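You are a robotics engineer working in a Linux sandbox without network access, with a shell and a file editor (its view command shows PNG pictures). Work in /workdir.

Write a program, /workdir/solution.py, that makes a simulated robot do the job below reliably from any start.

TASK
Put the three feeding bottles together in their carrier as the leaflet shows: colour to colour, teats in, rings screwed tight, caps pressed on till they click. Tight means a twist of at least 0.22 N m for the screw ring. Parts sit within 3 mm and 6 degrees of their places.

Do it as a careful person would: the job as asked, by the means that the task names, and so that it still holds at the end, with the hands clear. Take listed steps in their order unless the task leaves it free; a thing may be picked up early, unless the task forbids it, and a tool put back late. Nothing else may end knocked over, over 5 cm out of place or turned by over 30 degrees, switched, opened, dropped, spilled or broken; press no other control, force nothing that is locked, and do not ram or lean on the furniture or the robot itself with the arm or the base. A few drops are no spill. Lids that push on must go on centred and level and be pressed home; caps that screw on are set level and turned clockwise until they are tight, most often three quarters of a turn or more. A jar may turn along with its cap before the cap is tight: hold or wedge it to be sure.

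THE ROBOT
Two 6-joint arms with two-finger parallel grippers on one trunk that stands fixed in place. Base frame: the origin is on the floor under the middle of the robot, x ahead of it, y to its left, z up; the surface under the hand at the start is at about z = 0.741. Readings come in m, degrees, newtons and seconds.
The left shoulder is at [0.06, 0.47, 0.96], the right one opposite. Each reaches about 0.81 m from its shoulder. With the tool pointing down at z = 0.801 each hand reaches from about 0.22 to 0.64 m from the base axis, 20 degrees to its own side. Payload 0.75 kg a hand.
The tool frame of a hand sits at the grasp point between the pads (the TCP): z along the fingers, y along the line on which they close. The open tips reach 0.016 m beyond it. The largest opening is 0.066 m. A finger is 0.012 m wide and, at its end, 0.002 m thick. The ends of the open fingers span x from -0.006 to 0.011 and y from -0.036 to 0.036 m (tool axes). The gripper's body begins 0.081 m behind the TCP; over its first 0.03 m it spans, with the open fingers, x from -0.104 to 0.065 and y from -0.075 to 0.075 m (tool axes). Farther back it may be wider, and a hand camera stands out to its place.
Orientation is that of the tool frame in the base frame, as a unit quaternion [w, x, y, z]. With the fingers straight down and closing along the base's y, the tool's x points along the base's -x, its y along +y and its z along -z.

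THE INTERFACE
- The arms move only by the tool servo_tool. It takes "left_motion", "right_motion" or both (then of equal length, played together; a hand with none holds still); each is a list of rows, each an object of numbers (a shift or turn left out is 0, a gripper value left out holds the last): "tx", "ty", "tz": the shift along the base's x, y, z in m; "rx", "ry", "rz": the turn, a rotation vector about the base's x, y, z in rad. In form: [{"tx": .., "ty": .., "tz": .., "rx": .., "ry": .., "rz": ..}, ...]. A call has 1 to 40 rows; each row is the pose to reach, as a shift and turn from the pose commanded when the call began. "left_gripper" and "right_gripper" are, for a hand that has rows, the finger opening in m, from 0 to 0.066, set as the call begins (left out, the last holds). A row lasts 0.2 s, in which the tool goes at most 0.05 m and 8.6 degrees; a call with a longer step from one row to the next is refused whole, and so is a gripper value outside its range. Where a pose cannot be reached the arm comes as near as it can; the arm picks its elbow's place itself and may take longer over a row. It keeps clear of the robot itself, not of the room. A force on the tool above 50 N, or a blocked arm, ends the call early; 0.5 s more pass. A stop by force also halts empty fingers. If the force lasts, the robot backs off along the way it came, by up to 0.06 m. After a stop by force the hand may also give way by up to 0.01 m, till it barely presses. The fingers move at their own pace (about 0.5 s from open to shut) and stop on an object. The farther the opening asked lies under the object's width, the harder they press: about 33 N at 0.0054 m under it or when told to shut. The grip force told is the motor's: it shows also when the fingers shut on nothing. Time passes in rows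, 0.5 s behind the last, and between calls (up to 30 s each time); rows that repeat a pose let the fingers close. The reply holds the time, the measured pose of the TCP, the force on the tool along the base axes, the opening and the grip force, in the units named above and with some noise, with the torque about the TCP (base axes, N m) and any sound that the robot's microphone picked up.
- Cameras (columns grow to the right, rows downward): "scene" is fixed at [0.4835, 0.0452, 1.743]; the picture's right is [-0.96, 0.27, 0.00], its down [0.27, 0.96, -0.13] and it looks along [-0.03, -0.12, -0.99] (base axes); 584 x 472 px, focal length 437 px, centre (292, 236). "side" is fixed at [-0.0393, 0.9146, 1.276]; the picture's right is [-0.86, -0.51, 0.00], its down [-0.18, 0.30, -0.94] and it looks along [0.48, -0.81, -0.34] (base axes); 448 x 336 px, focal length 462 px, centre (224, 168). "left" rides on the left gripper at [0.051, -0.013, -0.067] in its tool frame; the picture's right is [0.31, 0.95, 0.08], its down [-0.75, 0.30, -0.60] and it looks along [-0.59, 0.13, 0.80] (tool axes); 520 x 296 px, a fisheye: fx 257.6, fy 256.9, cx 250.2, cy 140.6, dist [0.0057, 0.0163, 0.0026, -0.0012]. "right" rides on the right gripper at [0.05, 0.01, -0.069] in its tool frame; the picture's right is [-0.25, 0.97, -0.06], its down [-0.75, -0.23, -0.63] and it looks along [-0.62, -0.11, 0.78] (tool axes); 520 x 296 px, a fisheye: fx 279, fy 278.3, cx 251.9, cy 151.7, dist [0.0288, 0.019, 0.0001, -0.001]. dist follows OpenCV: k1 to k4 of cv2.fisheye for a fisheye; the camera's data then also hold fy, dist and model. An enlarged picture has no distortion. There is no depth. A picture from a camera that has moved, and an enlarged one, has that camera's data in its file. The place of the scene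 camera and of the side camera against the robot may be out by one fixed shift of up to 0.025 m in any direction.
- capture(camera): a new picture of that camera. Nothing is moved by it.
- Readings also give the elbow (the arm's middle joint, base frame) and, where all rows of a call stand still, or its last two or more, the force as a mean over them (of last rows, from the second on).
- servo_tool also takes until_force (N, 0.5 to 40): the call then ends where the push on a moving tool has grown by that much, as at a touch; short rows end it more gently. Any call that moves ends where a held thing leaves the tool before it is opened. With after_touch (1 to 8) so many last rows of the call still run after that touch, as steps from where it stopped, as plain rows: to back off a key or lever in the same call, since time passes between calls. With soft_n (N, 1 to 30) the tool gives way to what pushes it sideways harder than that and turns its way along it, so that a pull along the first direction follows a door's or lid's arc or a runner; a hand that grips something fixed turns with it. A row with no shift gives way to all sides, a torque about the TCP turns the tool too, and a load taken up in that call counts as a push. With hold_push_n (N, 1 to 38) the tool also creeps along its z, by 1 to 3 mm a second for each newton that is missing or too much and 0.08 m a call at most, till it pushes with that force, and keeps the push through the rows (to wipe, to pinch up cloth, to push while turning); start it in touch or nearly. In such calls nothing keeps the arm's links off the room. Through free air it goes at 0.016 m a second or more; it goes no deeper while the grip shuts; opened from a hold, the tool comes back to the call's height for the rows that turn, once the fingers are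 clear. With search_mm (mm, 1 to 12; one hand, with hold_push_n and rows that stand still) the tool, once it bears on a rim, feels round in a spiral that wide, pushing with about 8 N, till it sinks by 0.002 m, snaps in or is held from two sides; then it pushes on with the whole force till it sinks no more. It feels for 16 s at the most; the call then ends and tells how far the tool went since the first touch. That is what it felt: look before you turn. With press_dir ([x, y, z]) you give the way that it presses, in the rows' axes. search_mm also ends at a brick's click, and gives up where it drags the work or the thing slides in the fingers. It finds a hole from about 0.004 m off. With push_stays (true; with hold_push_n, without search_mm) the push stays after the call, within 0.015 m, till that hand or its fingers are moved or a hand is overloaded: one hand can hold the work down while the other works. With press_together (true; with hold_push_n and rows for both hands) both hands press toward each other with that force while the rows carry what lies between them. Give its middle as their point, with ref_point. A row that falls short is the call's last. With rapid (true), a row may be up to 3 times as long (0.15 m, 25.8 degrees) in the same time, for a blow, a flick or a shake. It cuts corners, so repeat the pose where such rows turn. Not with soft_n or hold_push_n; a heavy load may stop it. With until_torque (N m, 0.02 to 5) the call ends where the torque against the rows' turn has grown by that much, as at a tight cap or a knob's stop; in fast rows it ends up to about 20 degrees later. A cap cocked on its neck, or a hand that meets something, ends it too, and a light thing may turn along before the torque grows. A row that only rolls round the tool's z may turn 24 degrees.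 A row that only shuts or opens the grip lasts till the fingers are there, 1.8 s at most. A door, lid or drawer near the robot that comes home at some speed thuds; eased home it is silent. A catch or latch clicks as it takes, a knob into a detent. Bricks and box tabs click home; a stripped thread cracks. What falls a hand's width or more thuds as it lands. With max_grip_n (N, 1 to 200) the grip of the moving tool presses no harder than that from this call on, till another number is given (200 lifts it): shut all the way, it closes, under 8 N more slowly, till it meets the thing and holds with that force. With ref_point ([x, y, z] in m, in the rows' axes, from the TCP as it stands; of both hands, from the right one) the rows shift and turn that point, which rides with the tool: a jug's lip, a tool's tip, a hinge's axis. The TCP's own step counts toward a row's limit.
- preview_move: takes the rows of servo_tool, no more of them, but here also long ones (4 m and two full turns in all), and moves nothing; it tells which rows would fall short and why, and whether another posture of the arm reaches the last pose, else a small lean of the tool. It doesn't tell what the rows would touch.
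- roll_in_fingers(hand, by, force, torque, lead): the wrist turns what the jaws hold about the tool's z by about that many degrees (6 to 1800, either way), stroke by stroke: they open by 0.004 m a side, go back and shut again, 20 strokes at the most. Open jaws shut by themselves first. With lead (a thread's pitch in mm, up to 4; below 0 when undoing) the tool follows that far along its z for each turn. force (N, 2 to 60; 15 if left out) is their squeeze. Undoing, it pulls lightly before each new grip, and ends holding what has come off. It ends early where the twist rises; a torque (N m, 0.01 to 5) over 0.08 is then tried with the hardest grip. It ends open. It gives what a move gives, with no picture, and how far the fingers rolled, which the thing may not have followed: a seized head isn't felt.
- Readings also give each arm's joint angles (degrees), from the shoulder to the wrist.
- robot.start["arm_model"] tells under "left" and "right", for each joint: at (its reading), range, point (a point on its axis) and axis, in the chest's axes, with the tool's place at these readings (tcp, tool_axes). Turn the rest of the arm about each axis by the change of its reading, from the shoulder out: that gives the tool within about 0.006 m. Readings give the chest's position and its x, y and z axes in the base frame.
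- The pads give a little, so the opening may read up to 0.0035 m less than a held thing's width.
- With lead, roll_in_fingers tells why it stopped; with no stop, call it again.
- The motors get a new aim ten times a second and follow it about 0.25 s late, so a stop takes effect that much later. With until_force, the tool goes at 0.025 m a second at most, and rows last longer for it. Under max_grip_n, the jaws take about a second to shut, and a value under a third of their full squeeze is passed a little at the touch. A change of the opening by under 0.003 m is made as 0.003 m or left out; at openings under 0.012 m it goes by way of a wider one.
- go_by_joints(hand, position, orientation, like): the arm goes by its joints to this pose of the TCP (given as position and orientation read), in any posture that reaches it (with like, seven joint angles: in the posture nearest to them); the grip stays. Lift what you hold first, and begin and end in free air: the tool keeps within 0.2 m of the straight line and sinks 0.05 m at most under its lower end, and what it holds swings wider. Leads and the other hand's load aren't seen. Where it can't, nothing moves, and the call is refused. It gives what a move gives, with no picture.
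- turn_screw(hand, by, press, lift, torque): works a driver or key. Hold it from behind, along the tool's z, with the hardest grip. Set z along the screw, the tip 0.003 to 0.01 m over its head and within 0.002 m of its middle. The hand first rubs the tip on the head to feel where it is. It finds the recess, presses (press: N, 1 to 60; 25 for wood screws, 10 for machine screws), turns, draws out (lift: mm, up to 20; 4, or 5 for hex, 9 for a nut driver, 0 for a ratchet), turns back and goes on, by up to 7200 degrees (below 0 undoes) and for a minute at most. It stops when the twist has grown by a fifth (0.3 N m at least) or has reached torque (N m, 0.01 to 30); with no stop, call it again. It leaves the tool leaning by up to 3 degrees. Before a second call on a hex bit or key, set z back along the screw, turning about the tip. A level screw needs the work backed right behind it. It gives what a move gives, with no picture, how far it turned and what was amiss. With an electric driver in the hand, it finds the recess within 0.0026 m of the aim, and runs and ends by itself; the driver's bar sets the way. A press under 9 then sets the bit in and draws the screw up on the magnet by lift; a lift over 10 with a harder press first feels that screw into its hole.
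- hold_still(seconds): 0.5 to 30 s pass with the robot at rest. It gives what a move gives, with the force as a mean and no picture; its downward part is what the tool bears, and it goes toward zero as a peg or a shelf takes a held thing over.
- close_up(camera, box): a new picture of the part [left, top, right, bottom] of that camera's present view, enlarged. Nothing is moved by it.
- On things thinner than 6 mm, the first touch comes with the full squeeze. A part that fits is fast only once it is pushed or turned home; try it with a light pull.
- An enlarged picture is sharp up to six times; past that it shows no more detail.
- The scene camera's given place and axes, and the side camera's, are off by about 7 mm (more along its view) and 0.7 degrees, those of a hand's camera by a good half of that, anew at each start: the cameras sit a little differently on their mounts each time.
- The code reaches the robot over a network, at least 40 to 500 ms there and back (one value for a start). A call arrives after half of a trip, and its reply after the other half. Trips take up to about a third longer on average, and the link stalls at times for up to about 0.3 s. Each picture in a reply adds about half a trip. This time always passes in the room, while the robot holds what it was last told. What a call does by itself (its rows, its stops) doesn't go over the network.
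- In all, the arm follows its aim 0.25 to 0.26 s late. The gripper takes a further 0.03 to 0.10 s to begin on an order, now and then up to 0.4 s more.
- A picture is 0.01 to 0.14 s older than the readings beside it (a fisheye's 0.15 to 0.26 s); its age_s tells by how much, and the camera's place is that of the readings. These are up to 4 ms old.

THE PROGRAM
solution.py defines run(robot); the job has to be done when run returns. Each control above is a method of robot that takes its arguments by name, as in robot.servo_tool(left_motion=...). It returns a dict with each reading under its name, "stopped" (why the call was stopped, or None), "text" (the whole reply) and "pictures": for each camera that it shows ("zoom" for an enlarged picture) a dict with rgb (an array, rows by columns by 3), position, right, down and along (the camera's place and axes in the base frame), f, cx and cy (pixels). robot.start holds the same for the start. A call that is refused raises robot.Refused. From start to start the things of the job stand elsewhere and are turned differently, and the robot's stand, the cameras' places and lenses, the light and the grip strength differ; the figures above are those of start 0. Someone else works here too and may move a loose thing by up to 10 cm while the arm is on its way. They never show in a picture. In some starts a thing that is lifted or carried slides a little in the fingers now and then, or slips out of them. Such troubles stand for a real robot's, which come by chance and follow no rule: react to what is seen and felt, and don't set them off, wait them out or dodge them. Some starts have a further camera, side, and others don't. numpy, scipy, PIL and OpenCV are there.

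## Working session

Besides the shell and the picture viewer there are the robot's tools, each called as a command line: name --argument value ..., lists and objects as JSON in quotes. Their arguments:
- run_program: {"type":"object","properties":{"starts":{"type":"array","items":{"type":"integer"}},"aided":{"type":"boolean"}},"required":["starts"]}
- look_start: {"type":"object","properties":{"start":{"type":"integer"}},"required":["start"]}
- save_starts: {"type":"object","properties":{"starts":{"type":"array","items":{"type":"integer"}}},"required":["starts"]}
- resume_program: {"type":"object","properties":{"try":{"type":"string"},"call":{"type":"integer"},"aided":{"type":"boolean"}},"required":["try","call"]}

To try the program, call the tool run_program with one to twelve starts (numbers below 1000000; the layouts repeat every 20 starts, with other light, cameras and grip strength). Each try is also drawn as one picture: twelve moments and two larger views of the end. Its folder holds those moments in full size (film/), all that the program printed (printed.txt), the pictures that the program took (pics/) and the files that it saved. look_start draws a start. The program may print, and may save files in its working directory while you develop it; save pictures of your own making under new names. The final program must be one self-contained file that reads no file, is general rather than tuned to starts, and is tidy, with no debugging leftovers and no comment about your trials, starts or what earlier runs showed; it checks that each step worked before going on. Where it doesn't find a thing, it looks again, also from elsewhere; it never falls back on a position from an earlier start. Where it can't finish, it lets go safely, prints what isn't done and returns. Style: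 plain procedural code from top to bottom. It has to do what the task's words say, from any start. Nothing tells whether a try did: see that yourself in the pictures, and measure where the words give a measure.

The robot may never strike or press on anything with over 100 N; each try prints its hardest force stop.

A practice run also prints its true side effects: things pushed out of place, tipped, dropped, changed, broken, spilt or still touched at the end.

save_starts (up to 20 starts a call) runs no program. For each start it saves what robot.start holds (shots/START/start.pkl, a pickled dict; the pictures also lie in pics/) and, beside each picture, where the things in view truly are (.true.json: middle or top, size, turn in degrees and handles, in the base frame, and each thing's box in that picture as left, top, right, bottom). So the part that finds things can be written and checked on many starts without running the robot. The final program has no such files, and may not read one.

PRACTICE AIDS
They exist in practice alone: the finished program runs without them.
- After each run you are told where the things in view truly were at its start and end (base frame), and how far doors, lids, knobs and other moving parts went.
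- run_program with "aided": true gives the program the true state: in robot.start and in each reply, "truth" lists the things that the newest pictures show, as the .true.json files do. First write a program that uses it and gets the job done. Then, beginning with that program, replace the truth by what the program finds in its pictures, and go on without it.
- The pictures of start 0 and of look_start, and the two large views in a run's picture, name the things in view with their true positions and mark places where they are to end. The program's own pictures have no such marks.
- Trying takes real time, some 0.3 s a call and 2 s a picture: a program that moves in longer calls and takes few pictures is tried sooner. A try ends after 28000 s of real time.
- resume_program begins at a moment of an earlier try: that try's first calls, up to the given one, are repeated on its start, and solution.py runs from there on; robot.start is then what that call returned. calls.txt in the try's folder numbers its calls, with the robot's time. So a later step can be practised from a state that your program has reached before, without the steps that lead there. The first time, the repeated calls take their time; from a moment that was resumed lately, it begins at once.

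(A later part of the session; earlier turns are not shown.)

```bash
cd /workdir && cat src/p1_base.py src/p2_shapes.py
```

```text
"""Puts three feeding bottles together in their carrier: bottles, teats, screw rings, caps.

Poses are 4 x 4 matrices in the table's frame: the base's axes, with heights counted from the table top.
Where the arms and cameras truly stand in that frame is measured from the pictures.
"""

from itertools import permutations, product
from types import SimpleNamespace as Record

import cv2
import numpy as np
from numpy.linalg import inv, norm
from scipy.spatial.transform import Rotation

X, Y, Z = np.eye(3)
MM = 0.001
DEG = np.pi / 180
ROUGH_BASE = -0.741 * Z

# The joints: how far each trails its command, how well the force reading tells that, and its sag per m of reach.
JOINTS = [0, 1, 3, 4, 5, 6]
JOINT_LAG = np.array([0.14, 0.78, 0.38, 0.13, 0.18, 0.19]) * DEG
JOINT_LAG_DOUBT = np.array([0.4, 0.35, 0.25, 0.2, 0.2, 0.5]) * DEG
JOINT_REVERSAL = np.array([0.04, 0.12, 0.1, 0.1, 0.1, 0.1]) * DEG
JOINT_SAG = np.array([0.0, -2.4, -0.7, 0.0, 0.0, 0.0]) * DEG
FREE_STIFFNESS = np.array([80.0, 90.0, 90.0, 40.0, 40.0, 15.0])
LOADED_STIFFNESS = np.array([300.0, 330.0, 550.0, 100.0, 100.0, 15.0])

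# Where the fingertips bear on a thing, in the tool's frame.
PAD = np.array([3, 0, 13]) * MM
WIDE_OPEN = 0.066
SHOULDER_ROOM = 0.155


class Setback(Exception):
    """A step didn't work; its text tells what was seen or felt."""


# ---------------------------------------------------------------- poses

def shift(offset):
    """The pose (or poses) that shifts by the offset."""
    offset = np.asarray(offset, float)
    pose = np.tile(np.eye(4), offset.shape[:-1] + (1, 1))
    pose[..., :3, 3] = offset
    return pose


def turn(axis, angle=1.0):
    """The pose (or poses) that turns by the rotation vector axis * angle."""
    vector = np.asarray(angle, float)[..., None] * axis
    pose = shift(np.zeros(vector.shape))
    pose[..., :3, :3] = Rotation.from_rotvec(vector.reshape(-1, 3)).as_matrix().reshape(vector.shape + (3,))
    return pose


def twist(values):
    """The pose (or poses) from a shift, a rotation vector and, where given, stretches along x, y and z."""
    pose = shift(values[..., :3]) @ turn(values[..., 3:6])
    pose[..., :values.shape[-1] - 6] *= 1 + values[..., None, 6:]
    return pose


def unstretched(pose):
    return pose / np.r_[norm(pose[:3, :3], axis=0), 1]


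def untwist(pose):
    return np.concatenate([pose[..., :3, 3], Rotation.from_matrix(pose[..., :3, :3]).as_rotvec()], -1)


def apply(pose, points):
    """Points (n x 3) as moved by a pose, or by each of several poses."""
    return points @ np.swapaxes(pose[..., :3, :3], -1, -2) + pose[..., None, :3, 3]


def raised(pose, height):
    return shift(height * Z) @ pose


def lean(pose):
    """The angle between a pose's z axis and the vertical."""
    return np.arccos(np.clip(pose[..., 2, 2], -1, 1))


def bearing(vector):
    return np.arctan2(vector[..., 1], vector[..., 0])


def on_the_table(pose):
    return shift(pose[:3, 3] * [1, 1, 0]) @ turn(Z, bearing(pose[:3, 0]))


def dot(first, second):
    return np.einsum("...i,...i", first, second)


def unit(vectors):
    return vectors / norm(vectors, axis=-1, keepdims=True)


def grid(*values):
    """Every combination of the values, as one flat array for each argument."""
    return [axis.ravel() for axis in np.meshgrid(*values, indexing="ij")]


# ---------------------------------------------------------------- arms

def read_pose(reading, side):
    pose = shift(reading[side + "_position"])
    pose[:3, :3] = Rotation.from_quat(np.roll(reading[side + "_orientation"], -1)).as_matrix()
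    return pose


def told_camera_pose(picture):
    pose = shift(picture["position"])
    axes = np.column_stack([picture["right"], picture["down"], picture["along"]])
    pose[:3, :3] = Rotation.from_matrix(axes).as_matrix()
    return pose


def make_arm(start, side):
    """An arm's measures. Its errors are: six joint offsets, the base's shift, the camera's shift and turn."""
    model = start["arm_model"][side]
    _, shoulder, elbow, _, wrist, _ = np.array(model["point"])[JOINTS]
    upper = elbow - shoulder
    outward = turn(Z, bearing(wrist - shoulder))[:3, 0]
    return Record(
        side=side, shoulder=shoulder + start["chest position"],
        upper=norm(upper), fore=norm(wrist - elbow), hand=norm(model["tcp"] - wrist),
        crook=np.arctan2(upper @ outward, upper[2]) - model["at"][1] * DEG,
        limits=np.array(model["range"])[JOINTS] * DEG,
        mount=inv(read_pose(start, side)) @ told_camera_pose(start["pictures"][side]),
        errors=None, mounted=False, lagging=np.zeros(6), lead=np.zeros(6), ordered=np.zeros(3),
        held=None, hold=None, width=0.0)


def forward(arm, joints):
    q = np.moveaxis(joints, -1, 0)
    return (shift(arm.shoulder) @ turn(Z, q[0]) @ turn(Y, q[1] + arm.crook) @ shift(arm.upper * Z)
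            @ turn(Y, q[2] - arm.crook) @ shift(arm.fore * Z)
            @ turn(Z, q[3]) @ turn(Y, q[4]) @ turn(Z, q[5]) @ shift(arm.hand * Z))


def backward(arm, pose):
    wrist = pose[..., :3, 3] - arm.hand * pose[..., :3, 2] - arm.shoulder
    cosine = ((wrist ** 2).sum(-1) - arm.upper ** 2 - arm.fore ** 2) / (2 * arm.upper * arm.fore)
    bend = np.arccos(np.clip(cosine, -1, np.cos(6 * DEG)))
    pitch = (np.arctan2(norm(wrist[..., :2], axis=-1), wrist[..., 2])
             - np.arctan2(arm.fore * np.sin(bend), arm.upper + arm.fore * np.cos(bend)))
    rest = inv(turn(Z, bearing(wrist)) @ turn(Y, pitch + bend)) @ pose
    return np.stack([bearing(wrist), pitch - arm.crook, bend + arm.crook, bearing(rest[..., :3, 2]),
                     lean(rest), np.arctan2(rest[..., 2, 1], -rest[..., 2, 0])], -1)


def true_pose(arm, joints):
    """Where the tool truly is at these joint readings."""
    return shift(ROUGH_BASE + arm.errors[6:9]) @ forward(arm, joints + arm.errors[:6])


def joints_for(arm, pose):
    """The joint readings at which the tool truly has this pose."""
    return backward(arm, shift(-ROUGH_BASE - arm.errors[6:9]) @ pose) - arm.errors[:6]


def joints_now(job, arm):
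    return backward(arm, read_pose(job.reading, arm.side))


def tool_now(job, arm):
    return true_pose(arm, joints_now(job, arm))


def other_arm(job, arm):
    return job.arms[arm.side == "left"]


def gap_now(job, arm):
    return job.reading[arm.side + "_finger_gap"]


def strain(arm, pose):
    """How awkward a tool pose is: 0 when easy, 1 with the arm nearly straight, infinite out of reach."""
    joints = joints_for(arm, pose)
    bend = joints[..., 2] - arm.crook
    within = ((joints > arm.limits[:, 0] + 1.5 * DEG) & (joints < arm.limits[:, 1] - 1.5 * DEG)).all(-1)
    usable = within & (bend > 22 * DEG) & (bend < 152 * DEG) & (joints[..., 4] > 15 * DEG)
    return np.where(usable, np.clip((62 * DEG - bend) / (40 * DEG), 0, 1) ** 2, np.inf)


# ---------------------------------------------------------------- moving

def servo(job, arm, steps, gap=None, **options):
    """One servo_tool call; each step is a shift and a rotation vector from the commanded pose."""
    names = ("tx", "ty", "tz", "rx", "ry", "rz")
    options[arm.side + "_motion"] = [dict(zip(names, map(float, step))) for step in steps]
    if gap is not None:
        options[arm.side + "_gripper"] = float(gap)
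    job.reading = job.robot.servo_tool(**options)
    job.sounds += job.reading.get("heard") or ""
    arm.ordered = arm.ordered + steps[-1][:3]
    if arm.held:
        pose = tool_now(job, arm) @ arm.hold
        arm.held.pose = on_the_table(pose) if arm.held is job.carrier else pose
    return job.reading


def lead_under(arm, joints, point, wrench):
    """How far the joints' command is ahead of them when they bear a force and torque at a point of the tool."""
    poses = forward(arm, joints + 1e-5 * np.eye(7, 6)) @ shift(point)
    lead = -(steps_from(poses[6], poses[:6]) / 1e-5) @ wrench / FREE_STIFFNESS
    free = np.clip(lead, -1.5 * JOINT_LAG, 1.5 * JOINT_LAG)
    return free + (lead - free) * FREE_STIFFNESS / LOADED_STIFFNESS


def command_lead(job, arm, joints):
    """How far the joints' command is ahead of them now, from their last movement and the motors' torque."""
    force = job.reading.get(arm.side + "_mean force", job.reading[arm.side + "_wrist_force"])
    felt = lead_under(arm, joints, -arm.hand * Z, np.concatenate([force, job.reading[arm.side + "_torque"]]))
    return np.clip(arm.lead, felt - JOINT_LAG_DOUBT, felt + JOINT_LAG_DOUBT)


def steps_from(origin, poses):
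    """Shifts and rotation vectors, in base axes, that lead from one pose to others."""
    steps = untwist(poses @ inv(origin))
    steps[..., :3] = poses[..., :3, 3] - origin[..., :3, 3]
    return steps


def path_through(arm, corners, pace):
    """Tool poses along straight lines through the corners, but round the shoulder, one a row, easing in and out."""
    corners = np.array(corners)
    joints = joints_for(arm, corners)
    legs = steps_from(corners[:-1], corners[1:])
    swing = np.maximum(norm(legs[:, 3:], axis=1), abs(np.diff(joints[:, 5])))
    marks = np.cumsum(np.r_[0, np.maximum(norm(legs[:, :3], axis=1), 0.28 * swing) + 1e-6])
    way = [marks[-1]]
    while way[0] > 0:
        way.insert(0, way[0] - min(pace, 1 * MM + 1.2 * (marks[-1] - way[0]), 8 * MM + 0.5 * way[0]))
    between = np.column_stack([np.interp(way[1:], marks, column) for column in np.c_[joints, corners[:, :3, 3]].T])
    path = true_pose(arm, between[:, :6])
    outward = (between[:, 6:] - arm.shoulder) * [1, 1, 0]
    path[:, :3, 3] = between[:, 6:] + outward * np.maximum(SHOULDER_ROOM / norm(outward, axis=1)[:, None] - 1, 0)
    return path


def move(job, arm, goals, pace=0.04, push=0.0, **options):
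    """Takes the tool through the goals, leading each joint by its lag. False if the move was stopped."""
    joints = joints_now(job, arm)
    commands = [joints + command_lead(job, arm, joints)]
    pushing = lead_under(arm, joints, PAD, np.r_[push * Z, 0, 0, 0])
    for target in joints_for(arm, path_through(arm, [true_pose(arm, joints), *goals], pace)):
        arm.lagging = np.clip(arm.lagging + (target - joints) / JOINT_REVERSAL, -1, 1)
        joints = target
        arm.lead = np.where(abs(pushing) > JOINT_LAG, pushing, arm.lagging * JOINT_LAG)
        command = target + arm.lead
        step = steps_from(forward(arm, commands[-1]), forward(arm, command))
        rows = int(max(norm(step[:3]) / 0.047, norm(step[3:]) / (8.3 * DEG))) + 1
        commands.extend(np.linspace(commands[-1], command, rows + 1)[1:])
    commands = np.array(commands + commands[-1:])
    wrists = (forward(arm, commands) @ shift(-arm.hand * Z))[:, :2, 3] - arm.shoulder[:2]
    poses = forward(arm, commands + np.outer(norm(wrists, axis=1), JOINT_SAG))
    for first in range(0, len(poses) - 1, 40):
        if servo(job, arm, steps_from(poses[first], poses[first + 1:first + 41]), **options)["stopped"]:
            arm.lagging = arm.lead = np.zeros(6)
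            return False
    return True


def go(job, arm, goals, pace=0.04, **options):
    """A move that has to run to its end."""
    if not move(job, arm, goals, pace, **options):
        raise Setback(f"the {arm.side} arm was stopped: {job.reading['stopped']}")


def relax(job, arm):
    """Takes the strain out of an arm that is in touch with something, so that it won't spring when it lets go."""
    joints = joints_now(job, arm)
    servo(job, arm, [steps_from(forward(arm, joints + command_lead(job, arm, joints)), forward(arm, joints))])
    arm.lagging = arm.lead = np.zeros(6)


def set_gap(job, arm, gap, force=200):
    servo(job, arm, np.zeros((1, 6)), gap, max_grip_n=force)


# ---------------------------------------------------------------- shapes

COLOURS = ("pink", "blue", "green")
LIGHT = X
TINTS = {"pink": np.array([0, 1.0, -0.09]), "blue": np.array([0, -0.14, -0.99]),
         "green": np.array([0, -0.74, 0.67]), "yellow": np.array([0, 0.14, 0.99]),
         "brown": np.array([0, 0.45, 0.89]), "white": np.zeros(3)}
POCKET_PITCH = 78.1
STAND_CORNER = np.array([0.182, 0.601, 0.83])


def loop(height, half, corner=None, stretch=0.0):
    """Points round a level circle, or round a square (stretched along x) with round corners; given in mm."""
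    corner = half if corner is None else corner
    outward = turn(Z, np.arange(3.75, 360, 7.5) * DEG)[:, :3, 0]
    return (np.sign(outward) * [half - corner + stretch, half - corner, 0] + corner * outward + height * Z) * MM


def make_shape(profile, contrast, marks=(), stretch=0.0, cut_off=False):
    """A body from its loops, bottom to top. A contrast tells how much lighter and how much more of its own
    colour the inside of an edge is; a mark is a further loop that shows, with its contrast and any other tint.
    A mark at the very bottom shows only from below."""
    here = np.array([loop(*row, stretch=stretch) for row in profile])
    there = np.roll(here, -1, 1)
    walls = np.cross(there[1:] - here[:-1], here[1:] - there[:-1])
    lid = np.broadcast_to(Z, here[:1].shape)
    faces = np.concatenate([-lid, walls, walls[-1:] if cut_off else lid])
    starts, ends, lefts, rights = (np.concatenate(pair).reshape(-1, 3) for pair in (
        (here, here[:-1]), (there, here[1:]), (faces[1:], np.roll(walls, 1, 1)), (faces[:-1], walls)))
    heights, halves, corners = np.array([(row[0], row[1], row[-1]) for row in profile]).T * MM
    dense = np.vstack([*np.linspace(starts, ends, 30), *(mark[0] for mark in marks)])
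    skin = dense[np.unique(np.round(dense / (6 * MM)), axis=0, return_index=True)[1]]
    return Record(heights=heights, halves=halves, corners=corners, stretch=stretch * MM, height=heights[-1],
                  radius=norm(starts[:, :2], axis=1).max(), angular=(corners < halves).any(),
                  skin=skin, starts=starts, ends=ends, lefts=lefts, rights=rights, contrast=contrast, marks=marks)


SHAPES = {
    "tray": make_shape([(0, 101.5, 9), (11.4, 101.5, 9), (11.5, 97.5, 5)], (-0.7, 0.5), stretch=23.5),
    "carrier": make_shape(
        [(0, 42.3, 14.6), (34.7, 42.3, 14.6), (36, 41, 13.3)], (0.5, 0), stretch=77.4,
        marks=[(loop(36, half, 0.565 * half) + (place - 1) * POCKET_PITCH * MM * X, (0, 0), sign * TINTS[colour])
               for place, colour in enumerate(COLOURS) for half, sign in ((33.8, 1.8), (28.7, -1.8))]),
    "bottle": make_shape(
        [(0, 23.4, 12.5), (3, 26, 14), (70.6, 26, 14), (76, 24.7, 15), (81, 21.9, 19), (84, 20), (97, 20)], (0.5, 0.5),
        marks=[(loop(97, 20), (1, 0), 0), (loop(97, 16.9), (-1, 0), 0),
               (loop(30, 26, 14), (0, 1.5), 0), (loop(40, 26, 14), (0, -1.5), 0)]),
    "teat": make_shape(
        [(0, 14.2), (6.6, 15.2), (6.7, 19.9), (8.6, 19.9), (8.7, 15.9), (13, 15.9), (19, 14.3), (24, 10.6), (27, 5.7),
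         (34, 5.7), (37, 6), (40.5, 4.5), (42, 2)], (0.5, 0.8)),
    "ring": make_shape(
        [(0, 25.6), (14, 25.6), (15, 24.4), (15.1, 21.8), (20, 21.8), (21, 20.5)], (0.1, 1),
        marks=[(loop(21, 16.2), (-1, 0), 0), (loop(0, 20.3)[::-1], (-1, 0), 0)]),
    "cap": make_shape(
        [(0, 24.7), (19, 24.3), (29.8, 21), (36, 12.9), (38, 1.5)], (0.3, 0.7),
        marks=[(loop(7.1, 24.7), (0.5, -1.5), 0), (loop(0, 22)[::-1], (-1, 0), 0)]),
    "stand": make_shape([(0, 500, 1), (55, 500, 1)], (-1, 0)),
    "finger": make_shape([(0, 1, 0.2), (97, 17.6, 0.2)], (-1, 0), stretch=2),
    "fingertip": make_shape([(0, 1, 0.05), (35, 7, 0.05)], (-1, 0), stretch=2, cut_off=True),
}


def make_thing(kind, colour, pose, pocket=None):
    """A part belongs in or over the pocket of some colour, and is aboard once it has been let go there."""
    return Record(identity=object(), kind=kind, colour=colour, shape=SHAPES[kind], pose=pose,
                  pocket=pocket, tumbled=False, aboard=False, turned=0.0, twists=[0.0], done=False)


def copy_of(thing, pose):
    return Record(**{**vars(thing), "identity": object(), "pose": pose})


def name_of(thing):
    return f"{thing.pocket} {thing.kind}" if thing.pocket else thing.kind


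def resting(job, thing, attitudes):
    """The poses in which a thing, in these attitudes, just touches the table."""
    return shift(-job.size * apply(attitudes, thing.shape.starts).min(-2) * Z) @ attitudes


def set_poses(things, poses):
    for thing, pose in zip(things, poses):
        thing.pose = pose


def point_of(job, thing, height):
    """The point of a thing's axis at this height of its shape."""
    return thing.pose[:3, 3] + job.size * height * thing.pose[:3, 2]


def middle_of(job, thing):
    return point_of(job, thing, thing.shape.height / 2)


def distance_to_thing(job, thing, points):
    """About how far points are outside a thing; below zero inside it."""
    shape = thing.shape
    x, y, z = np.moveaxis(apply(inv(thing.pose), points), -1, 0) / job.size
    corner = np.interp(z, shape.heights, shape.corners)
    flat = np.interp(z, shape.heights, shape.halves) - corner
    sideways = np.hypot(np.maximum(abs(x) - flat - shape.stretch, 0), np.maximum(abs(y) - flat, 0)) - corner
    return job.size * np.maximum(sideways, np.maximum(-z, z - shape.height))


def fingers(job, tool, gap, kind="finger"):
    """A hand's two fingers as things; their poses skew the shape into a finger's wedge."""
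    wedges = [[[1.615, 0, -0.076, 3.4 * MM], [0, -1, 0.2685 * side, (gap / 2 + MM) * side],
               [0, 0, -1, 15.6 * MM], [0, 0, 0, 1]] for side in (1, -1)]
    return [make_thing(kind, "white", tool @ wedge / [job.size, job.size, job.size, 1]) for wedge in wedges]


def stand_under(job, arm):
    """An arm's end of the robot's stand, a slab that overhangs the table, as a thing."""
    place = (STAND_CORNER - job.size * SHAPES["stand"].starts.max(0)) * np.sign(arm.shoulder)
    return make_thing("stand", "white", shift(ROUGH_BASE + arm.errors[6:9] + place))


# ---------------------------------------------------------------- pictures

def make_view(job, picture, arm=None):
    rgb = picture["rgb"]
    view = Record(
        rgb=rgb, lab=cv2.cvtColor(np.float32(rgb) / 255, cv2.COLOR_RGB2Lab), extent=np.array(rgb.shape[1::-1]),
        focus=np.array([picture["f"], picture.get("fy", picture["f"])]),
        centre=np.array([picture["cx"], picture["cy"]]) - 0.5, bend=picture.get("dist"),
        told=told_camera_pose(picture), arm=arm, slack=np.zeros(6), sightings=[])
    if arm:
        view.joints, view.gap = joints_now(job, arm), gap_now(job, arm)
    view.pose = camera_pose(job, view)
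    return view


def camera_in_tool(arm):
    return twist(arm.errors[9:]) @ arm.mount


def camera_pose(job, view):
    if view.arm:
        return true_pose(view.arm, view.joints) @ camera_in_tool(view.arm) @ twist(view.slack)
    return shift(ROUGH_BASE + job.scene_errors[:3] + view.told[:3, 3]) @ turn(job.scene_errors[3:]) \
        @ shift(-view.told[:3, 3]) @ view.told


def hand_view(job, arm):
    arm.last_view = make_view(job, job.robot.capture(camera=arm.side)["pictures"][arm.side], arm)
    return arm.last_view


def pixels(view, points, pose=np.eye(4)):
    """Where points, moved by the pose or by each of several poses, lie in the picture."""
    local = apply(inv(view.pose) @ pose, points)
    if view.bend is None:
        gain = 1 / local[..., 2]
    else:
        aside = np.hypot(local[..., 0], local[..., 1]) + 1e-12
        angle = np.arctan2(aside, local[..., 2])
        gain = angle * np.polyval([*view.bend[::-1], 1], np.minimum(angle ** 2, 2.5)) / aside
    return view.centre + view.focus * gain[..., None] * local[..., :2]


def in_picture(view, spots):
    return ((spots > 3) & (spots < view.extent - 4)).all(-1)


def sample(image, spots):
    """An image's values at rows of pixel positions."""
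    return cv2.remap(image, spots.astype(np.float32), None, cv2.INTER_LINEAR, borderMode=cv2.BORDER_REPLICATE)


def unblocked(job, points, rays, things):
    """Which of the rays from the points pass all the things."""
    free = np.ones(len(points), bool)
    for thing in things:
        reach = job.size * np.hypot(thing.shape.radius, thing.shape.height / 2) + 2 * MM
        towards = middle_of(job, thing) - points
        along = dot(towards, rays)
        near = free & (along + reach > 2 * MM) & (dot(towards, towards) - along ** 2 < reach ** 2)
        if near.any():
            way = np.geomspace(np.maximum(along[near] - reach, 1.5 * MM), along[near] + reach, 24)
            distances = distance_to_thing(job, thing, points[near] + way[..., None] * rays[near])
            free[near] = distances.min(0) > (1 * MM if thing.kind == "finger" else -0.7 * MM)
    return free


def outline(job, view, thing, things, count=100):
    """Evenly spread points of the edges that a thing shows, with the direction to their inside in the picture."""
    shape = thing.shape
    towards = (inv(thing.pose) @ view.pose)[:3, 3] / job.size - shape.starts
    left, right = (towards * shape.lefts).sum(1) > 0, (towards * shape.rights).sum(1) > 0
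    pieces = [(shape.starts[left > right], shape.ends[left > right], shape.contrast, 0),
              (shape.ends[right > left], shape.starts[right > left], shape.contrast, 0)]
    pieces += [(points, np.roll(points, -1, 0), contrast, tint) for points, contrast, tint in shape.marks
               if points[0, 2] > 0 or towards[0, 2] < 0]
    starts, ends, contrasts = np.concatenate([
        np.broadcast_arrays(first, second, light * LIGHT + own * TINTS[thing.colour] + tint)
        for first, second, (light, own), tint in pieces], 1)
    spans = pixels(view, job.size * ends, thing.pose) - pixels(view, job.size * starts, thing.pose)
    lengths = norm(spans, axis=1) + 1e-9
    places = np.interp((np.arange(count) + 0.5) / count, np.r_[0, np.cumsum(lengths)] / lengths.sum(),
                       np.arange(len(lengths) + 1))
    edge = places.astype(int)
    points = starts[edge] + (places - edge)[:, None] * (ends - starts)[edge]
    marked = edge >= (left != right).sum()
    placed = apply(thing.pose, job.size * points)
    rays = unit(view.pose[:3, 3] - placed)
    distinct = marked | unblocked(job, placed, -rays, [thing])
    seen = distinct & in_picture(view, pixels(view, placed))
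    seen[seen] = unblocked(job, placed[seen], rays[seen], things)
    inward = spans[:, ::-1] * [1, -1] / lengths[:, None]
    return Record(thing=thing, points=points[seen], inward=inward[edge[seen]], contrasts=contrasts[edge[seen]],
                  marked=marked[seen], share=seen.sum() / max(distinct.sum(), 1), spacing=lengths.sum() / count)
```

```bash
cd /workdir && cat src/p6_plan.py src/p9_job.py
```

```text
# ---------------------------------------------------------------- room to move

HAND_BOXES = np.array([[[-104, -75, -112], [66, 75, -81]], [[-135, -75, -260], [66, 75, -112]]]) * MM
HAND_POINTS = np.vstack([np.column_stack(grid(*map(np.linspace, *box, (8, 7, 2)))) for box in HAND_BOXES])
SHOULDER_SKIN = np.vstack([loop(height, 80)[::3] for height in (-110, -50, 0, 45)])
CAMERA_RADIUS = 17 * MM
TRAY_RIM = 11 * MM
LEAFLET_SLOPE = 1.45
ELBOW_ROOM = 20 * MM


def leaflet_points(job):
    """Points of the leaflet, which slopes up and away from its foot."""
    cells, eye, origin = CELLS[::3, ::3][job.table.leaflet[::3, ::3]], job.overview.pose[:3, 3], job.carrier.pose[:3, 3]
    if len(cells) < 20:
        return np.zeros((0, 3))
    distances = norm(cells - origin, axis=1)
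    foot = cells[distances < distances.min() + 0.03].mean(0)
    away = (foot - origin) / norm(foot - origin)
    behind = (cells - origin) @ away - distances.min() + 0.01
    along = LEAFLET_SLOPE * behind / (eye[2] - LEAFLET_SLOPE * (eye - cells) @ away)
    points = cells + along[:, None] * (eye - cells)
    return points[(behind > 0) & (norm(points - foot, axis=1) < 0.42)]


def skin_points(job, things):
    return np.vstack([np.zeros((0, 3)), *(apply(thing.pose, job.size * thing.shape.skin) for thing in things)])


def headroom(job, arm, tools, points):
    """For each tool pose, how far points of the tool are clear of the table, and how far of the robot's stand."""
    points = apply(tools, points)
    return np.min([points[..., 2], distance_to_thing(job, stand_under(job, arm), points)], axis=-1)


def hand_things(job, arm, gaps):
    """The fingers, at one gap or several, and what they hold, in the tool's frame."""
    held = [copy_of(arm.held, arm.hold)] if arm.held else []
    return [finger for gap in np.atleast_1d(gaps) for finger in fingers(job, np.eye(4), gap)] + held


def crowding(job, arm, tools, gap, touching=None):
    """For each tool pose, how badly the hand and what it holds lack room: 0 with room enough, 1 in touch.
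    The fingers and what they hold may touch the things named, and then also the table."""
    others = [thing for thing in job.things if thing is not arm.held and thing not in (touching or [])]
    points = np.vstack([job.leaflet, ROUGH_BASE + arm.shoulder + SHOULDER_SKIN, skin_points(job, job.trays + others)])
    middle = tools[:, :3, 3].mean(0)
    near = norm(points - middle, axis=1) < norm(tools[:, :3, 3] - middle, axis=1).max() + 0.24
    points = apply(inv(tools), np.vstack([points[near], middle - Z])).astype(np.float32)
    everything = np.concatenate([points, apply(inv(tools), skin_points(job, touching or []))], 1)
    camera = camera_in_tool(arm)[:3, 3]
    rooms = [norm(everything - camera, axis=-1).min(1) - CAMERA_RADIUS,
             *headroom(job, arm, tools, camera[None]) - TRAY_FLOOR - CAMERA_RADIUS,
             *headroom(job, arm, tools, HAND_POINTS) - TRAY_FLOOR,
             *(np.maximum(low - everything, everything - high).max(-1).min(1) for low, high in HAND_BOXES)]
    for thing in hand_things(job, arm, gap):
        height, off_stand = headroom(job, arm, tools, skin_points(job, [thing]))
        rooms += [distance_to_thing(job, thing, points).min(1), off_stand - 5 * MM,
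                  height - TRAY_RIM if touching is None else ELBOW_ROOM + 4 * height]
    return (np.maximum(1 - np.array(rooms) / ELBOW_ROOM, 0) ** 3).sum(0)


def within_reach(arm, pose):
    """The pose, drawn in toward the shoulder as far as it takes to reach it."""
    inward = -turn(Z, bearing(pose[:3, 3] - arm.shoulder))[:3, 0]
    poses = shift(np.outer(np.arange(0, 0.3, 4 * MM), inward)) @ pose
    return poses[np.argmax(strain(arm, poses) < 0.9)]


def best_of(job, arm, tools, costs, gap, touching=None):
    """The best of the tool poses, once their costs are raised by their strain and their lack of room."""
    rolls = joints_for(arm, tools)[:, 5]
    costs = costs + strain(arm, tools) + 0.03 * abs(rolls - joints_now(job, arm)[5]) + (abs(rolls) > 160 * DEG)
    best = Record(cost=np.inf, arm=arm, index=0, tool=tools[0])
    for batch in np.array_split(np.argsort(costs), len(costs) // 40 + 1)[:20]:
        if costs[batch[0]] < best.cost:
            totals = costs[batch] + 4 * crowding(job, arm, tools[batch], gap, touching)
            if totals.min() < best.cost:
                best.cost, best.index = totals.min(), batch[totals.argmin()]
                best.tool = tools[best.index]
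    return best


def whim(job, count=1):
    """Random costs, so that a step that has failed is tried in another way."""
    return min(job.retries, 3) * job.chance.uniform(0, 0.3, count)


def travel(job, arm, goal, gap=None):
    """Takes the hand to the goal, over whatever stands in the way; an empty hand takes on the gap."""
    gap = None if arm.held else gap
    ends = tool_now(job, arm), goal
    best = Record(cost=np.inf)
    for height in np.arange(min(end[2, 3] for end in ends), 0.34, 0.03):
        route = [within_reach(arm, raised(end, height - end[2, 3])) for end in ends if height > end[2, 3]] + [goal]
        path = path_through(arm, [ends[0], *route], 0.02)
        lengths = norm(np.diff(np.vstack([ends[0][:3, 3], path[:, :3, 3]]), axis=0), axis=1) + 3 * MM
        lack = lengths @ crowding(job, arm, path, max(gap or 0, gap_now(job, arm)))
        if 20 * lack + lengths.sum() < best.cost:
            best = Record(cost=20 * lack + lengths.sum(), route=route, lack=lack)
        if lengths.sum() >= best.cost:
            break
    if best.lack > 0.004: print('      travel lack %.3f' % best.lack)  #D
    go(job, arm, best.route, 0.03 if arm.held else 0.04, gap=gap)


def sight_share(job, arm, tools, thing, gap):
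    """For each tool pose, how much of a thing the hand's camera sees."""
    points = skin_points(job, [thing])
    points = points[::len(points) // 30]
    lens = Record(**{**vars(arm.last_view), "pose": camera_in_tool(arm)})
    local = apply(inv(tools), points)
    rays = unit(lens.pose[:3, 3] - local)
    others = [other for other in job.things if other not in (thing, arm.held, job.carrier, *stack_under(job, thing))]
    others.append(stand_under(job, arm))
    seen = (in_picture(lens, pixels(lens, local)).ravel()
            & unblocked(job, np.vstack(local), np.vstack(rays), hand_things(job, arm, gap))
            & unblocked(job, np.tile(points, (len(tools), 1)), np.vstack(rays @ inv(tools[:, :3, :3])), others))
    return seen.reshape(len(tools), -1).mean(1)


def viewpoint(job, arm, anchor, thing, gap):
    """A pose a little back from the anchor, with room enough, from which the hand's camera sees most of a thing;
    it looks aslant at one that may have tumbled."""
    *offsets, tilts = grid([-0.03, 0, 0.025, 0.05, 0.09, 0.14], [0, -0.04, 0.04, -0.08, 0.08],
                           [-0.03, -0.055, -0.085], np.array([0, 20, 40]) * DEG)
    offsets = np.column_stack(offsets)
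    tools = anchor @ turn(Y, tilts) @ shift(offsets)
    steepness = unit((tools @ camera_in_tool(arm))[:, :3, 3] - middle_of(job, thing))[:, 2]
    costs = (4 * norm(offsets * [1.5, 1.5, 1], axis=1) + 0.5 * tilts + whim(job, len(tools))
             + 8 * thing.tumbled * np.maximum(steepness - 0.87, 0)
             + 3 * np.maximum(0.95 - sight_share(job, arm, tools, thing, gap), 0) ** 1.5)
    return best_of(job, arm, tools, costs, gap).tool


# ---------------------------------------------------------------- where to grip and where to work

POCKET_FLOOR = 8 * MM
# What a part is set on, and how far up that it comes to rest.
SEATS = {"teat": ("bottle", 90.3 * MM), "ring": ("bottle", 93.5 * MM), "cap": ("ring", 17 * MM)}
THREAD_PITCH, THREAD_LENGTH = 3 * MM, 6 * MM
QUARTERS = ALL_ROUND[::6]
TILTS = np.r_[0, 8, 16, 23, 29, 35:52:4, 62, 69, 90:181:15, -16, -29, -42, -52, -62, -69, -90:-180:-15] * DEG
CARRIER_WALLS = [*shift(np.column_stack(grid([-113, -39, 39, 113], 0, 22)) * MM) @ QUARTERS[1],
                 *shift(np.column_stack(grid([-78, 0, 78], [-35.5, 35.5], 22)) * MM)]
# Where the fingertips may grip a thing: poses, their cost, the width there in mm and the steepest tilt in degrees.
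SITES = {
    "carrier": [(wall @ QUARTERS[::2], 8 * norm(wall[:2, 3]), 22, 49) for wall in CARRIER_WALLS],
    "bottle": [(raised(QUARTERS, 58 * MM), 0, 52, 180), (raised(QUARTERS, 68 * MM), 0.5, 52, 180),
               (raised(ALL_ROUND, 88 * MM), 2, 43, 110), (raised(QUARTERS, 22 * MM), 2.5, 52, 180)],
    "teat": [(raised(ALL_ROUND, 32 * MM), 0, 11.2, 95), (raised(ALL_ROUND, 8 * MM), 1.5, 40, 180)],
    "ring": [(raised(ALL_ROUND, 8.5 * MM), 0, 51, 180), (raised(ALL_ROUND, 12.5 * MM), 0.6, 51, 75)],
    "cap": [(raised(ALL_ROUND, 11 * MM), 0, 49.7, 180), (raised(ALL_ROUND, 17 * MM), 0.2, 49.7, 180),
            (raised(ALL_ROUND, 15 * MM) @ shift(-6 * MM * X), 1.5, 49.7, 50)],
}
# The turns that leave a thing alike, how hard it is gripped, and the least gap at which it is still in the fingers.
GRIPS = {
    "carrier": Record(spins=QUARTERS[:1], force=200, least=6 * MM, soft=False),
    "bottle": Record(spins=QUARTERS, force=200, least=28 * MM, soft=False),
    "teat": Record(spins=ALL_ROUND, force=9, least=3 * MM, soft=True),
    "ring": Record(spins=ALL_ROUND, force=200, least=34 * MM, soft=False),
    "cap": Record(spins=ALL_ROUND, force=11, least=34 * MM, soft=True),
}
REGRASP_COST = 1.5
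MEETING_POINT = np.array([0.38, 0, 0.3])


def part_of(job, kind, pocket):
    return next(part for part in job.parts if (part.kind, part.pocket) == (kind, pocket))


def scaled(job, poses):
    return shift((job.size - 1) * poses[..., :3, 3]) @ poses


def seat_of(job, part):
    """The pose in which a part is to be let go."""
    if part.kind == "bottle":
        place = (COLOURS.index(part.pocket) - 1) * POCKET_PITCH * MM * X + POCKET_FLOOR * Z
        return job.carrier.pose @ shift(job.size * place)
    kind, height = SEATS[part.kind]
    return part_of(job, kind, part.pocket).pose @ shift(job.size * height * Z)


def place_of(job, part):
    """Where a part that is aboard sits: on its seat, or lower by the turns that it has had."""
    return raised(seat_of(job, part), -min(THREAD_PITCH * part.turned / (360 * DEG), THREAD_LENGTH))


def gripping(sites, tilts):
    """The tool poses that grip at sites, closing along their y, tilted about it from straight down their z.
    Slanting fingers reach a little farther, so that they don't squeeze a round thing away."""
    onward = 6 * MM * np.sin(tilts) * abs(np.cos(tilts))
    return sites @ shift(np.multiply.outer(onward, X)) @ turn(Y, np.pi - tilts) @ shift(-PAD)


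def reach_cost(arm, points, tilts):
    """How awkward it is for an arm to get to points with the best of these outward tilts."""
    sites = shift(points) @ turn(Z, bearing(points - arm.shoulder))
    return np.min([strain(arm, gripping(sites, tilt)) + tilt ** 2 for tilt in tilts], axis=0)


def ready_arms(job):
    return [arm for arm in job.arms if arm.mounted]


def nearest_arm(arms, thing):
    return min(arms, key=lambda arm: norm((thing.pose[:3, 3] - arm.shoulder)[:2]))


def parts_near(job, arm):
    return [part for part in job.things if part.pocket and nearest_arm(job.arms, part) is arm]


def too_steep(thing, tilts):
    """Whether the hand is tilted too far against a thing's axis to put the thing on its place."""
    return abs(tilts) > (49 if thing.kind in ("bottle", "carrier") else 75) * DEG


def opening_for(width):
    return min(width + 23 * MM, WIDE_OPEN)


def grasps(job, arm, thing, target):
    """For each of a thing's sets of sites, the arm's best grasp there: easy now, and also at the target if possible."""
    for sites, cost, width, steepest in SITES[thing.kind]:
        numbers, tilts = grid(range(len(sites)), TILTS[abs(TILTS) <= steepest * DEG])
        holds = gripping(scaled(job, sites)[numbers], tilts)
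        tools, width = thing.pose @ holds, job.size * width * MM
        placings = raised(target, 0.04) @ GRIPS[thing.kind].spins[:, None] @ holds
        rolls = joints_for(arm, placings)[..., 5] - joints_for(arm, tools)[:, 5]
        later = (strain(arm, placings) + 9 * (abs(rolls) > np.pi)).min(0) + 9 * too_steep(thing, tilts)
        if thing is job.carrier:
            later += 4 * crowding(job, arm, target @ holds, opening_for(width), [thing])
        else:
            later = np.minimum(later, REGRASP_COST) + np.minimum(strain(arm, raised(tools, 0.06)), 2) / 2
        now = (cost + whim(job) + whim(job, len(tools))
               + (np.minimum(tilts ** 2, abs(tilts)) + (np.pi - lean(tools)) ** 2) / 2)
        plan = best_of(job, arm, tools, now + later + 99 * (lean(tools) < 115 * DEG), [opening_for(width), width],
                       [thing, *stack_under(job, thing)])
        plan.width = width
        yield plan


def plan_grasp(job, thing, target):
    """The arm and the tool pose that take a thing most easily; the arm notes how wide the thing is there."""
    plan = min((plan for arm in ready_arms(job) for plan in grasps(job, arm, thing, target)),
               key=lambda plan: plan.cost)
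    print('   grasp', plan.arm.side, 'cost %.2f tilt %.0f strain %.2f crowd %.2f' % (plan.cost, 180 - lean(plan.tool) / DEG, strain(plan.arm, plan.tool), crowding(job, plan.arm, plan.tool[None], opening_for(plan.width), [thing])[0]), 'site %.0f hold %.0f' % ((inv(thing.pose) @ plan.tool @ shift(PAD))[2, 3] * 1000, 180 - lean(inv(thing.pose) @ plan.tool) / DEG), (joints_for(plan.arm, plan.tool) / DEG).round())  #D
    if plan.cost > 12 + 8 * min(job.retries, 3):
        raise Setback(f"no hand can get at the {name_of(thing)}")
    plan.arm.width = plan.width
    return plan.arm, plan.tool


def stack_under(job, part):
    """The other parts that are aboard in the same pocket."""
    return [other for other in job.things if other.aboard and other.pocket == part.pocket and other is not part]


def plan_rest(job, arm):
    """A pose on a free spot of the table for the held part, from which some hand can take it to its place:
    upright if this hand can do that, or else lying so that the next grasp can come from its top's side."""
    part, grip = arm.held, GRIPS[arm.held.kind]
    spots = CELLS[::8, ::8][smoothed(job.table.bare, cv2.MORPH_ERODE, 0.1)[::8, ::8]]
    room = distance_to_feet(job, job.trays + [thing for thing in job.things if thing is not part], spots)
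    near = np.flatnonzero((room > 0.05) & (norm(spots - arm.shoulder * [1, 1, 0], axis=1) < 0.56))
    if not near.size:
        raise Setback(f"there is no free spot for the {name_of(part)}")
    leans = np.r_[0, TUMBLED_LEANS[part.kind]] * DEG
    attitudes = turn(Y, leans)[:, None] @ grip.spins
    attitudes = attitudes[range(len(leans)), lean(attitudes @ inv(arm.hold)).argmax(1)]
    spot, heading, rest = grid(near, range(len(ALL_ROUND)), range(len(leans)))
    places = shift(spots[spot]) @ ALL_ROUND[heading]
    tools = places @ resting(job, part, attitudes)[rest] @ inv(arm.hold)
    next_tools = gripping(raised(places, 0.04), -45 * DEG * (leans[rest] > 0))
    onward = np.min([strain(other, next_tools) + reach_cost(other, seat_of(job, part)[:3, 3] + 0.06 * Z, TILTS[:7])
                     for other in ready_arms(job)], axis=0)
    costs = (2 * leans[rest] + (np.pi - lean(tools)) ** 2 / 2 + np.minimum(onward, 3)
             + 20 * np.maximum(0.12 - room[spot], 0) + norm(spots[spot] - part.pose[:3, 3], axis=1))
    return best_of(job, arm, tools, costs, opening_for(arm.width), []).tool @ arm.hold


def plan_handover(job, giver):
    """The tool poses of the hand that holds a ring or cap and of the other one, which takes it from its top's side."""
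    taker = other_arm(job, giver)
    heading, slant, spin, quarter = grid([-30, 0, 30], range(30, 91, 15), range(0, 360, 15), [-90, 90])
    poses = (shift(MEETING_POINT) @ turn(Z, bearing(taker.shoulder - giver.shoulder) + heading * DEG)
             @ turn(Y, slant * DEG) @ turn(Z, spin * DEG))
    sites = turn(Z, bearing(inv(giver.hold)[:3, 1]) - np.pi / 2 + quarter * DEG) @ SITES[giver.held.kind][0][0][0]
    giving, taking = poses @ inv(giver.hold), poses @ gripping(scaled(job, sites), 0)
    costs = whim(job, len(poses))
    for arm, tools in ((giver, giving), (taker, taking), (taker, taking @ shift(-0.1 * Z))):
        wrist = joints_for(arm, tools)[:, 3:] - [0, 70 * DEG, 0]
        costs += strain(arm, tools) + (np.pi - lean(tools)) ** 2 + wrist ** 2 @ [0.3, 1, 0.1]
    print('   handover cost %.2f' % costs.min(), *[(joints_for(a, t[costs.argmin()]) / DEG).round() for a, t in ((giver, giving), (taker, taking))])  #D
    return giving[costs.argmin()], taking[costs.argmin()]


def work_cost(job, poses):
    """For each pose of the carrier, how awkward the work that is left would be there."""
    tops = apply(poses, job.size * (np.outer([-1, 0, 1], POCKET_PITCH * MM * X) + 0.16 * Z))
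    costs = [reach_cost(arm, tops, TILTS[:4]) for arm in job.arms if parts_near(job, arm)]
    costs.append(np.min([reach_cost(arm, tops, [0]) for arm in ready_arms(job)], axis=0))
    return np.max(costs, axis=(0, 2))


def slide_way(job):
    """The poses through which the carrier slides, in a bow past the trays, to a bare spot where the work is easy."""
    carrier = job.carrier
    under = distance_to_feet(job, [carrier], CELLS) < 0.03
    free = (job.table.bare | under) & (floor_at(job, CELLS) == 0) & (CELLS[..., 0] > STAND_CORNER[0] + 0.01)
    inside, outside = (cv2.distanceTransform(mask.astype(np.uint8), cv2.DIST_L2, 5) for mask in (free, ~free))
    cramp = np.maximum(1 - (inside - outside) * CELL / 0.035, 0) ** 2
    edge = job.size * carrier.shape.skin[carrier.shape.skin[:, 2] < 3 * MM][::2]

    def poses(moves):
        return shift(moves * [1, 1, 0]) @ carrier.pose @ turn(Z, moves[..., 2])

    def tightness(places):
        return np.hstack([at_cells(cramp, apply(some, edge)).max(-1) for some in np.array_split(places, 10)])

    offsets = CELLS[::3, ::3][free[::3, ::3]] - carrier.pose[:3, 3]
    offsets = offsets[norm(offsets, axis=1) < 0.45]
    ends = np.vstack([offsets + angle * Z for angle in np.arange(-90, 91, 15) * DEG])
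    costs = work_cost(job, poses(ends)) + norm(ends * [0.5, 0.5, 0.15], axis=1) + tightness(poses(ends))
    end, aside, angle = grid(np.argsort(costs)[:150], np.linspace(-0.09, 0.09, 9), np.linspace(-45, 45, 7) * DEG)
    bows = aside[:, None] * turn(Z, bearing(ends[end]))[:, :3, 1] + np.outer(angle, Z)
    shares = np.linspace(0, 1, 13)[1:, None, None]
    ways = poses(shares * ends[end] + 4 * shares * (1 - shares) * bows)
    cramps = np.array([tightness(places) for places in ways])
    best = np.argmin(costs[end] + cramps.max(0) + cramps.mean(0) + norm(bows * [0.5, 0.5, 0.15], axis=1))
    print('   slide', ends[end[best]] * [1000, 1000, 1 / DEG], bows[best] * [1000, 1000, 1 / DEG], 'work %.2f' % work_cost(job, ways[-1:, best])[0], 'clear', (35 - 35 * cramps[:, best] ** .5).round())  #D
    return ways[:, best]


# ---------------------------------------------------------------- the job

MOST_SETBACKS = 24


def make_job(robot):
    job = Record(robot=robot, reading=robot.start, chance=np.random.default_rng(0), sounds="", retries=0,
                 arms=[make_arm(robot.start, side) for side in ("left", "right")],
                 errors=np.zeros(36), size=1.0, views=[], calibrations=[], things=[], trays=[], false_finds=[],
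                 leaflet=np.zeros((0, 3)), carrier=make_thing("carrier", "white", None),
                 parts=[make_thing(kind, PLAIN.get(kind, colour), None, colour)
                        for kind, colour in product(("bottle", "teat", "ring", "cap"), COLOURS)])
    job.arms[0].errors, job.arms[1].errors, job.scene_errors = np.split(job.errors, [15, 30])
    return job


def fit_part(job, part):
    """Puts one part on its place and makes it fast. One that is nowhere on the table may have fallen on its place."""
    if part not in job.things:
        part.pose, part.aboard, part.tumbled = seat_of(job, part), True, False
        job.things.append(part)
    if not (part.aboard and (part.turned or clicked(job) or sits_right(job, upright_arm(job, part), part))):
        arm = fetch(job, part)
        put_on(job, arm, part)
        if not sits_right(job, arm, part):
            raise Setback(f"the {name_of(part)} sits askew")
    part.pose = place_of(job, part)
    if part.kind == "ring" and not is_tight(part):
        screw_tight(job, part)
        survey(job)
    if part.kind == "cap":
        press_home(job, part)
    part.done, job.sounds, job.retries = True, "", 0


def work(job):
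    """Finds the things and does what is left to do, in the leaflet's order."""
    if OVERLOOKS not in job.calibrations:
        calibrate(job, survey(job), OVERLOOKS)
    views = survey(job)
    if CARRIER_LOOKS not in job.calibrations:
        note_step(job, 'carrier')  #D
        for bearable in (0.5, 0.7, 1):
            if work_cost(job, job.carrier.pose[None])[0] > bearable:
                bring_carrier_near(job)
                views = survey(job)
        calibrate(job, views, CARRIER_LOOKS)
    for part in job.parts:
        if not part.done:
            note_step(job, name_of(part))  #D
            fit_part(job, part)


def back_off(job):
    """Takes the hands out of touch; a hand keeps a thing only if its fingers still show that it is there."""
    for arm in job.arms:
        if arm.held and gap_now(job, arm) < GRIPS[arm.held.kind].least:
            job.things.remove(arm.held)
            arm.held.tumbled, arm.held = True, None
        if arm.held is job.carrier:
            arm.held = None
        tool = tool_now(job, arm)
        if tool[2, 3] < 0.2:
            relax(job, arm)
            if not arm.held:
                set_gap(job, arm, min(gap_now(job, arm) + 0.02, WIDE_OPEN))
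            move(job, arm, [within_reach(arm, raised(tool, 0.04))], 2 * CREEP)


def let_go(job):
    """Puts down what the hands still hold, and takes them clear."""
    for arm in job.arms:
        try:
            if arm.held:
                set_down(job, arm)
            park(job, arm)
        except (Setback, job.robot.Refused) as setback:
            print(f"While clearing the {arm.side} hand: {setback}")


def run(robot):
    job = make_job(robot)
    job = resume(job)  #D
    for _ in range(MOST_SETBACKS):
        try:
            work(job)
            break
        except (Setback, robot.Refused) as setback:
            print(f"Setback: {setback}")
            if note_setback(job): break  #D
            job.retries += 1
            back_off(job)
    let_go(job)
    undone = [name_of(part) for part in job.parts if not part.done]
    print("Not done: " + ", ".join(undone) if undone else "All three bottles are put together.")
```

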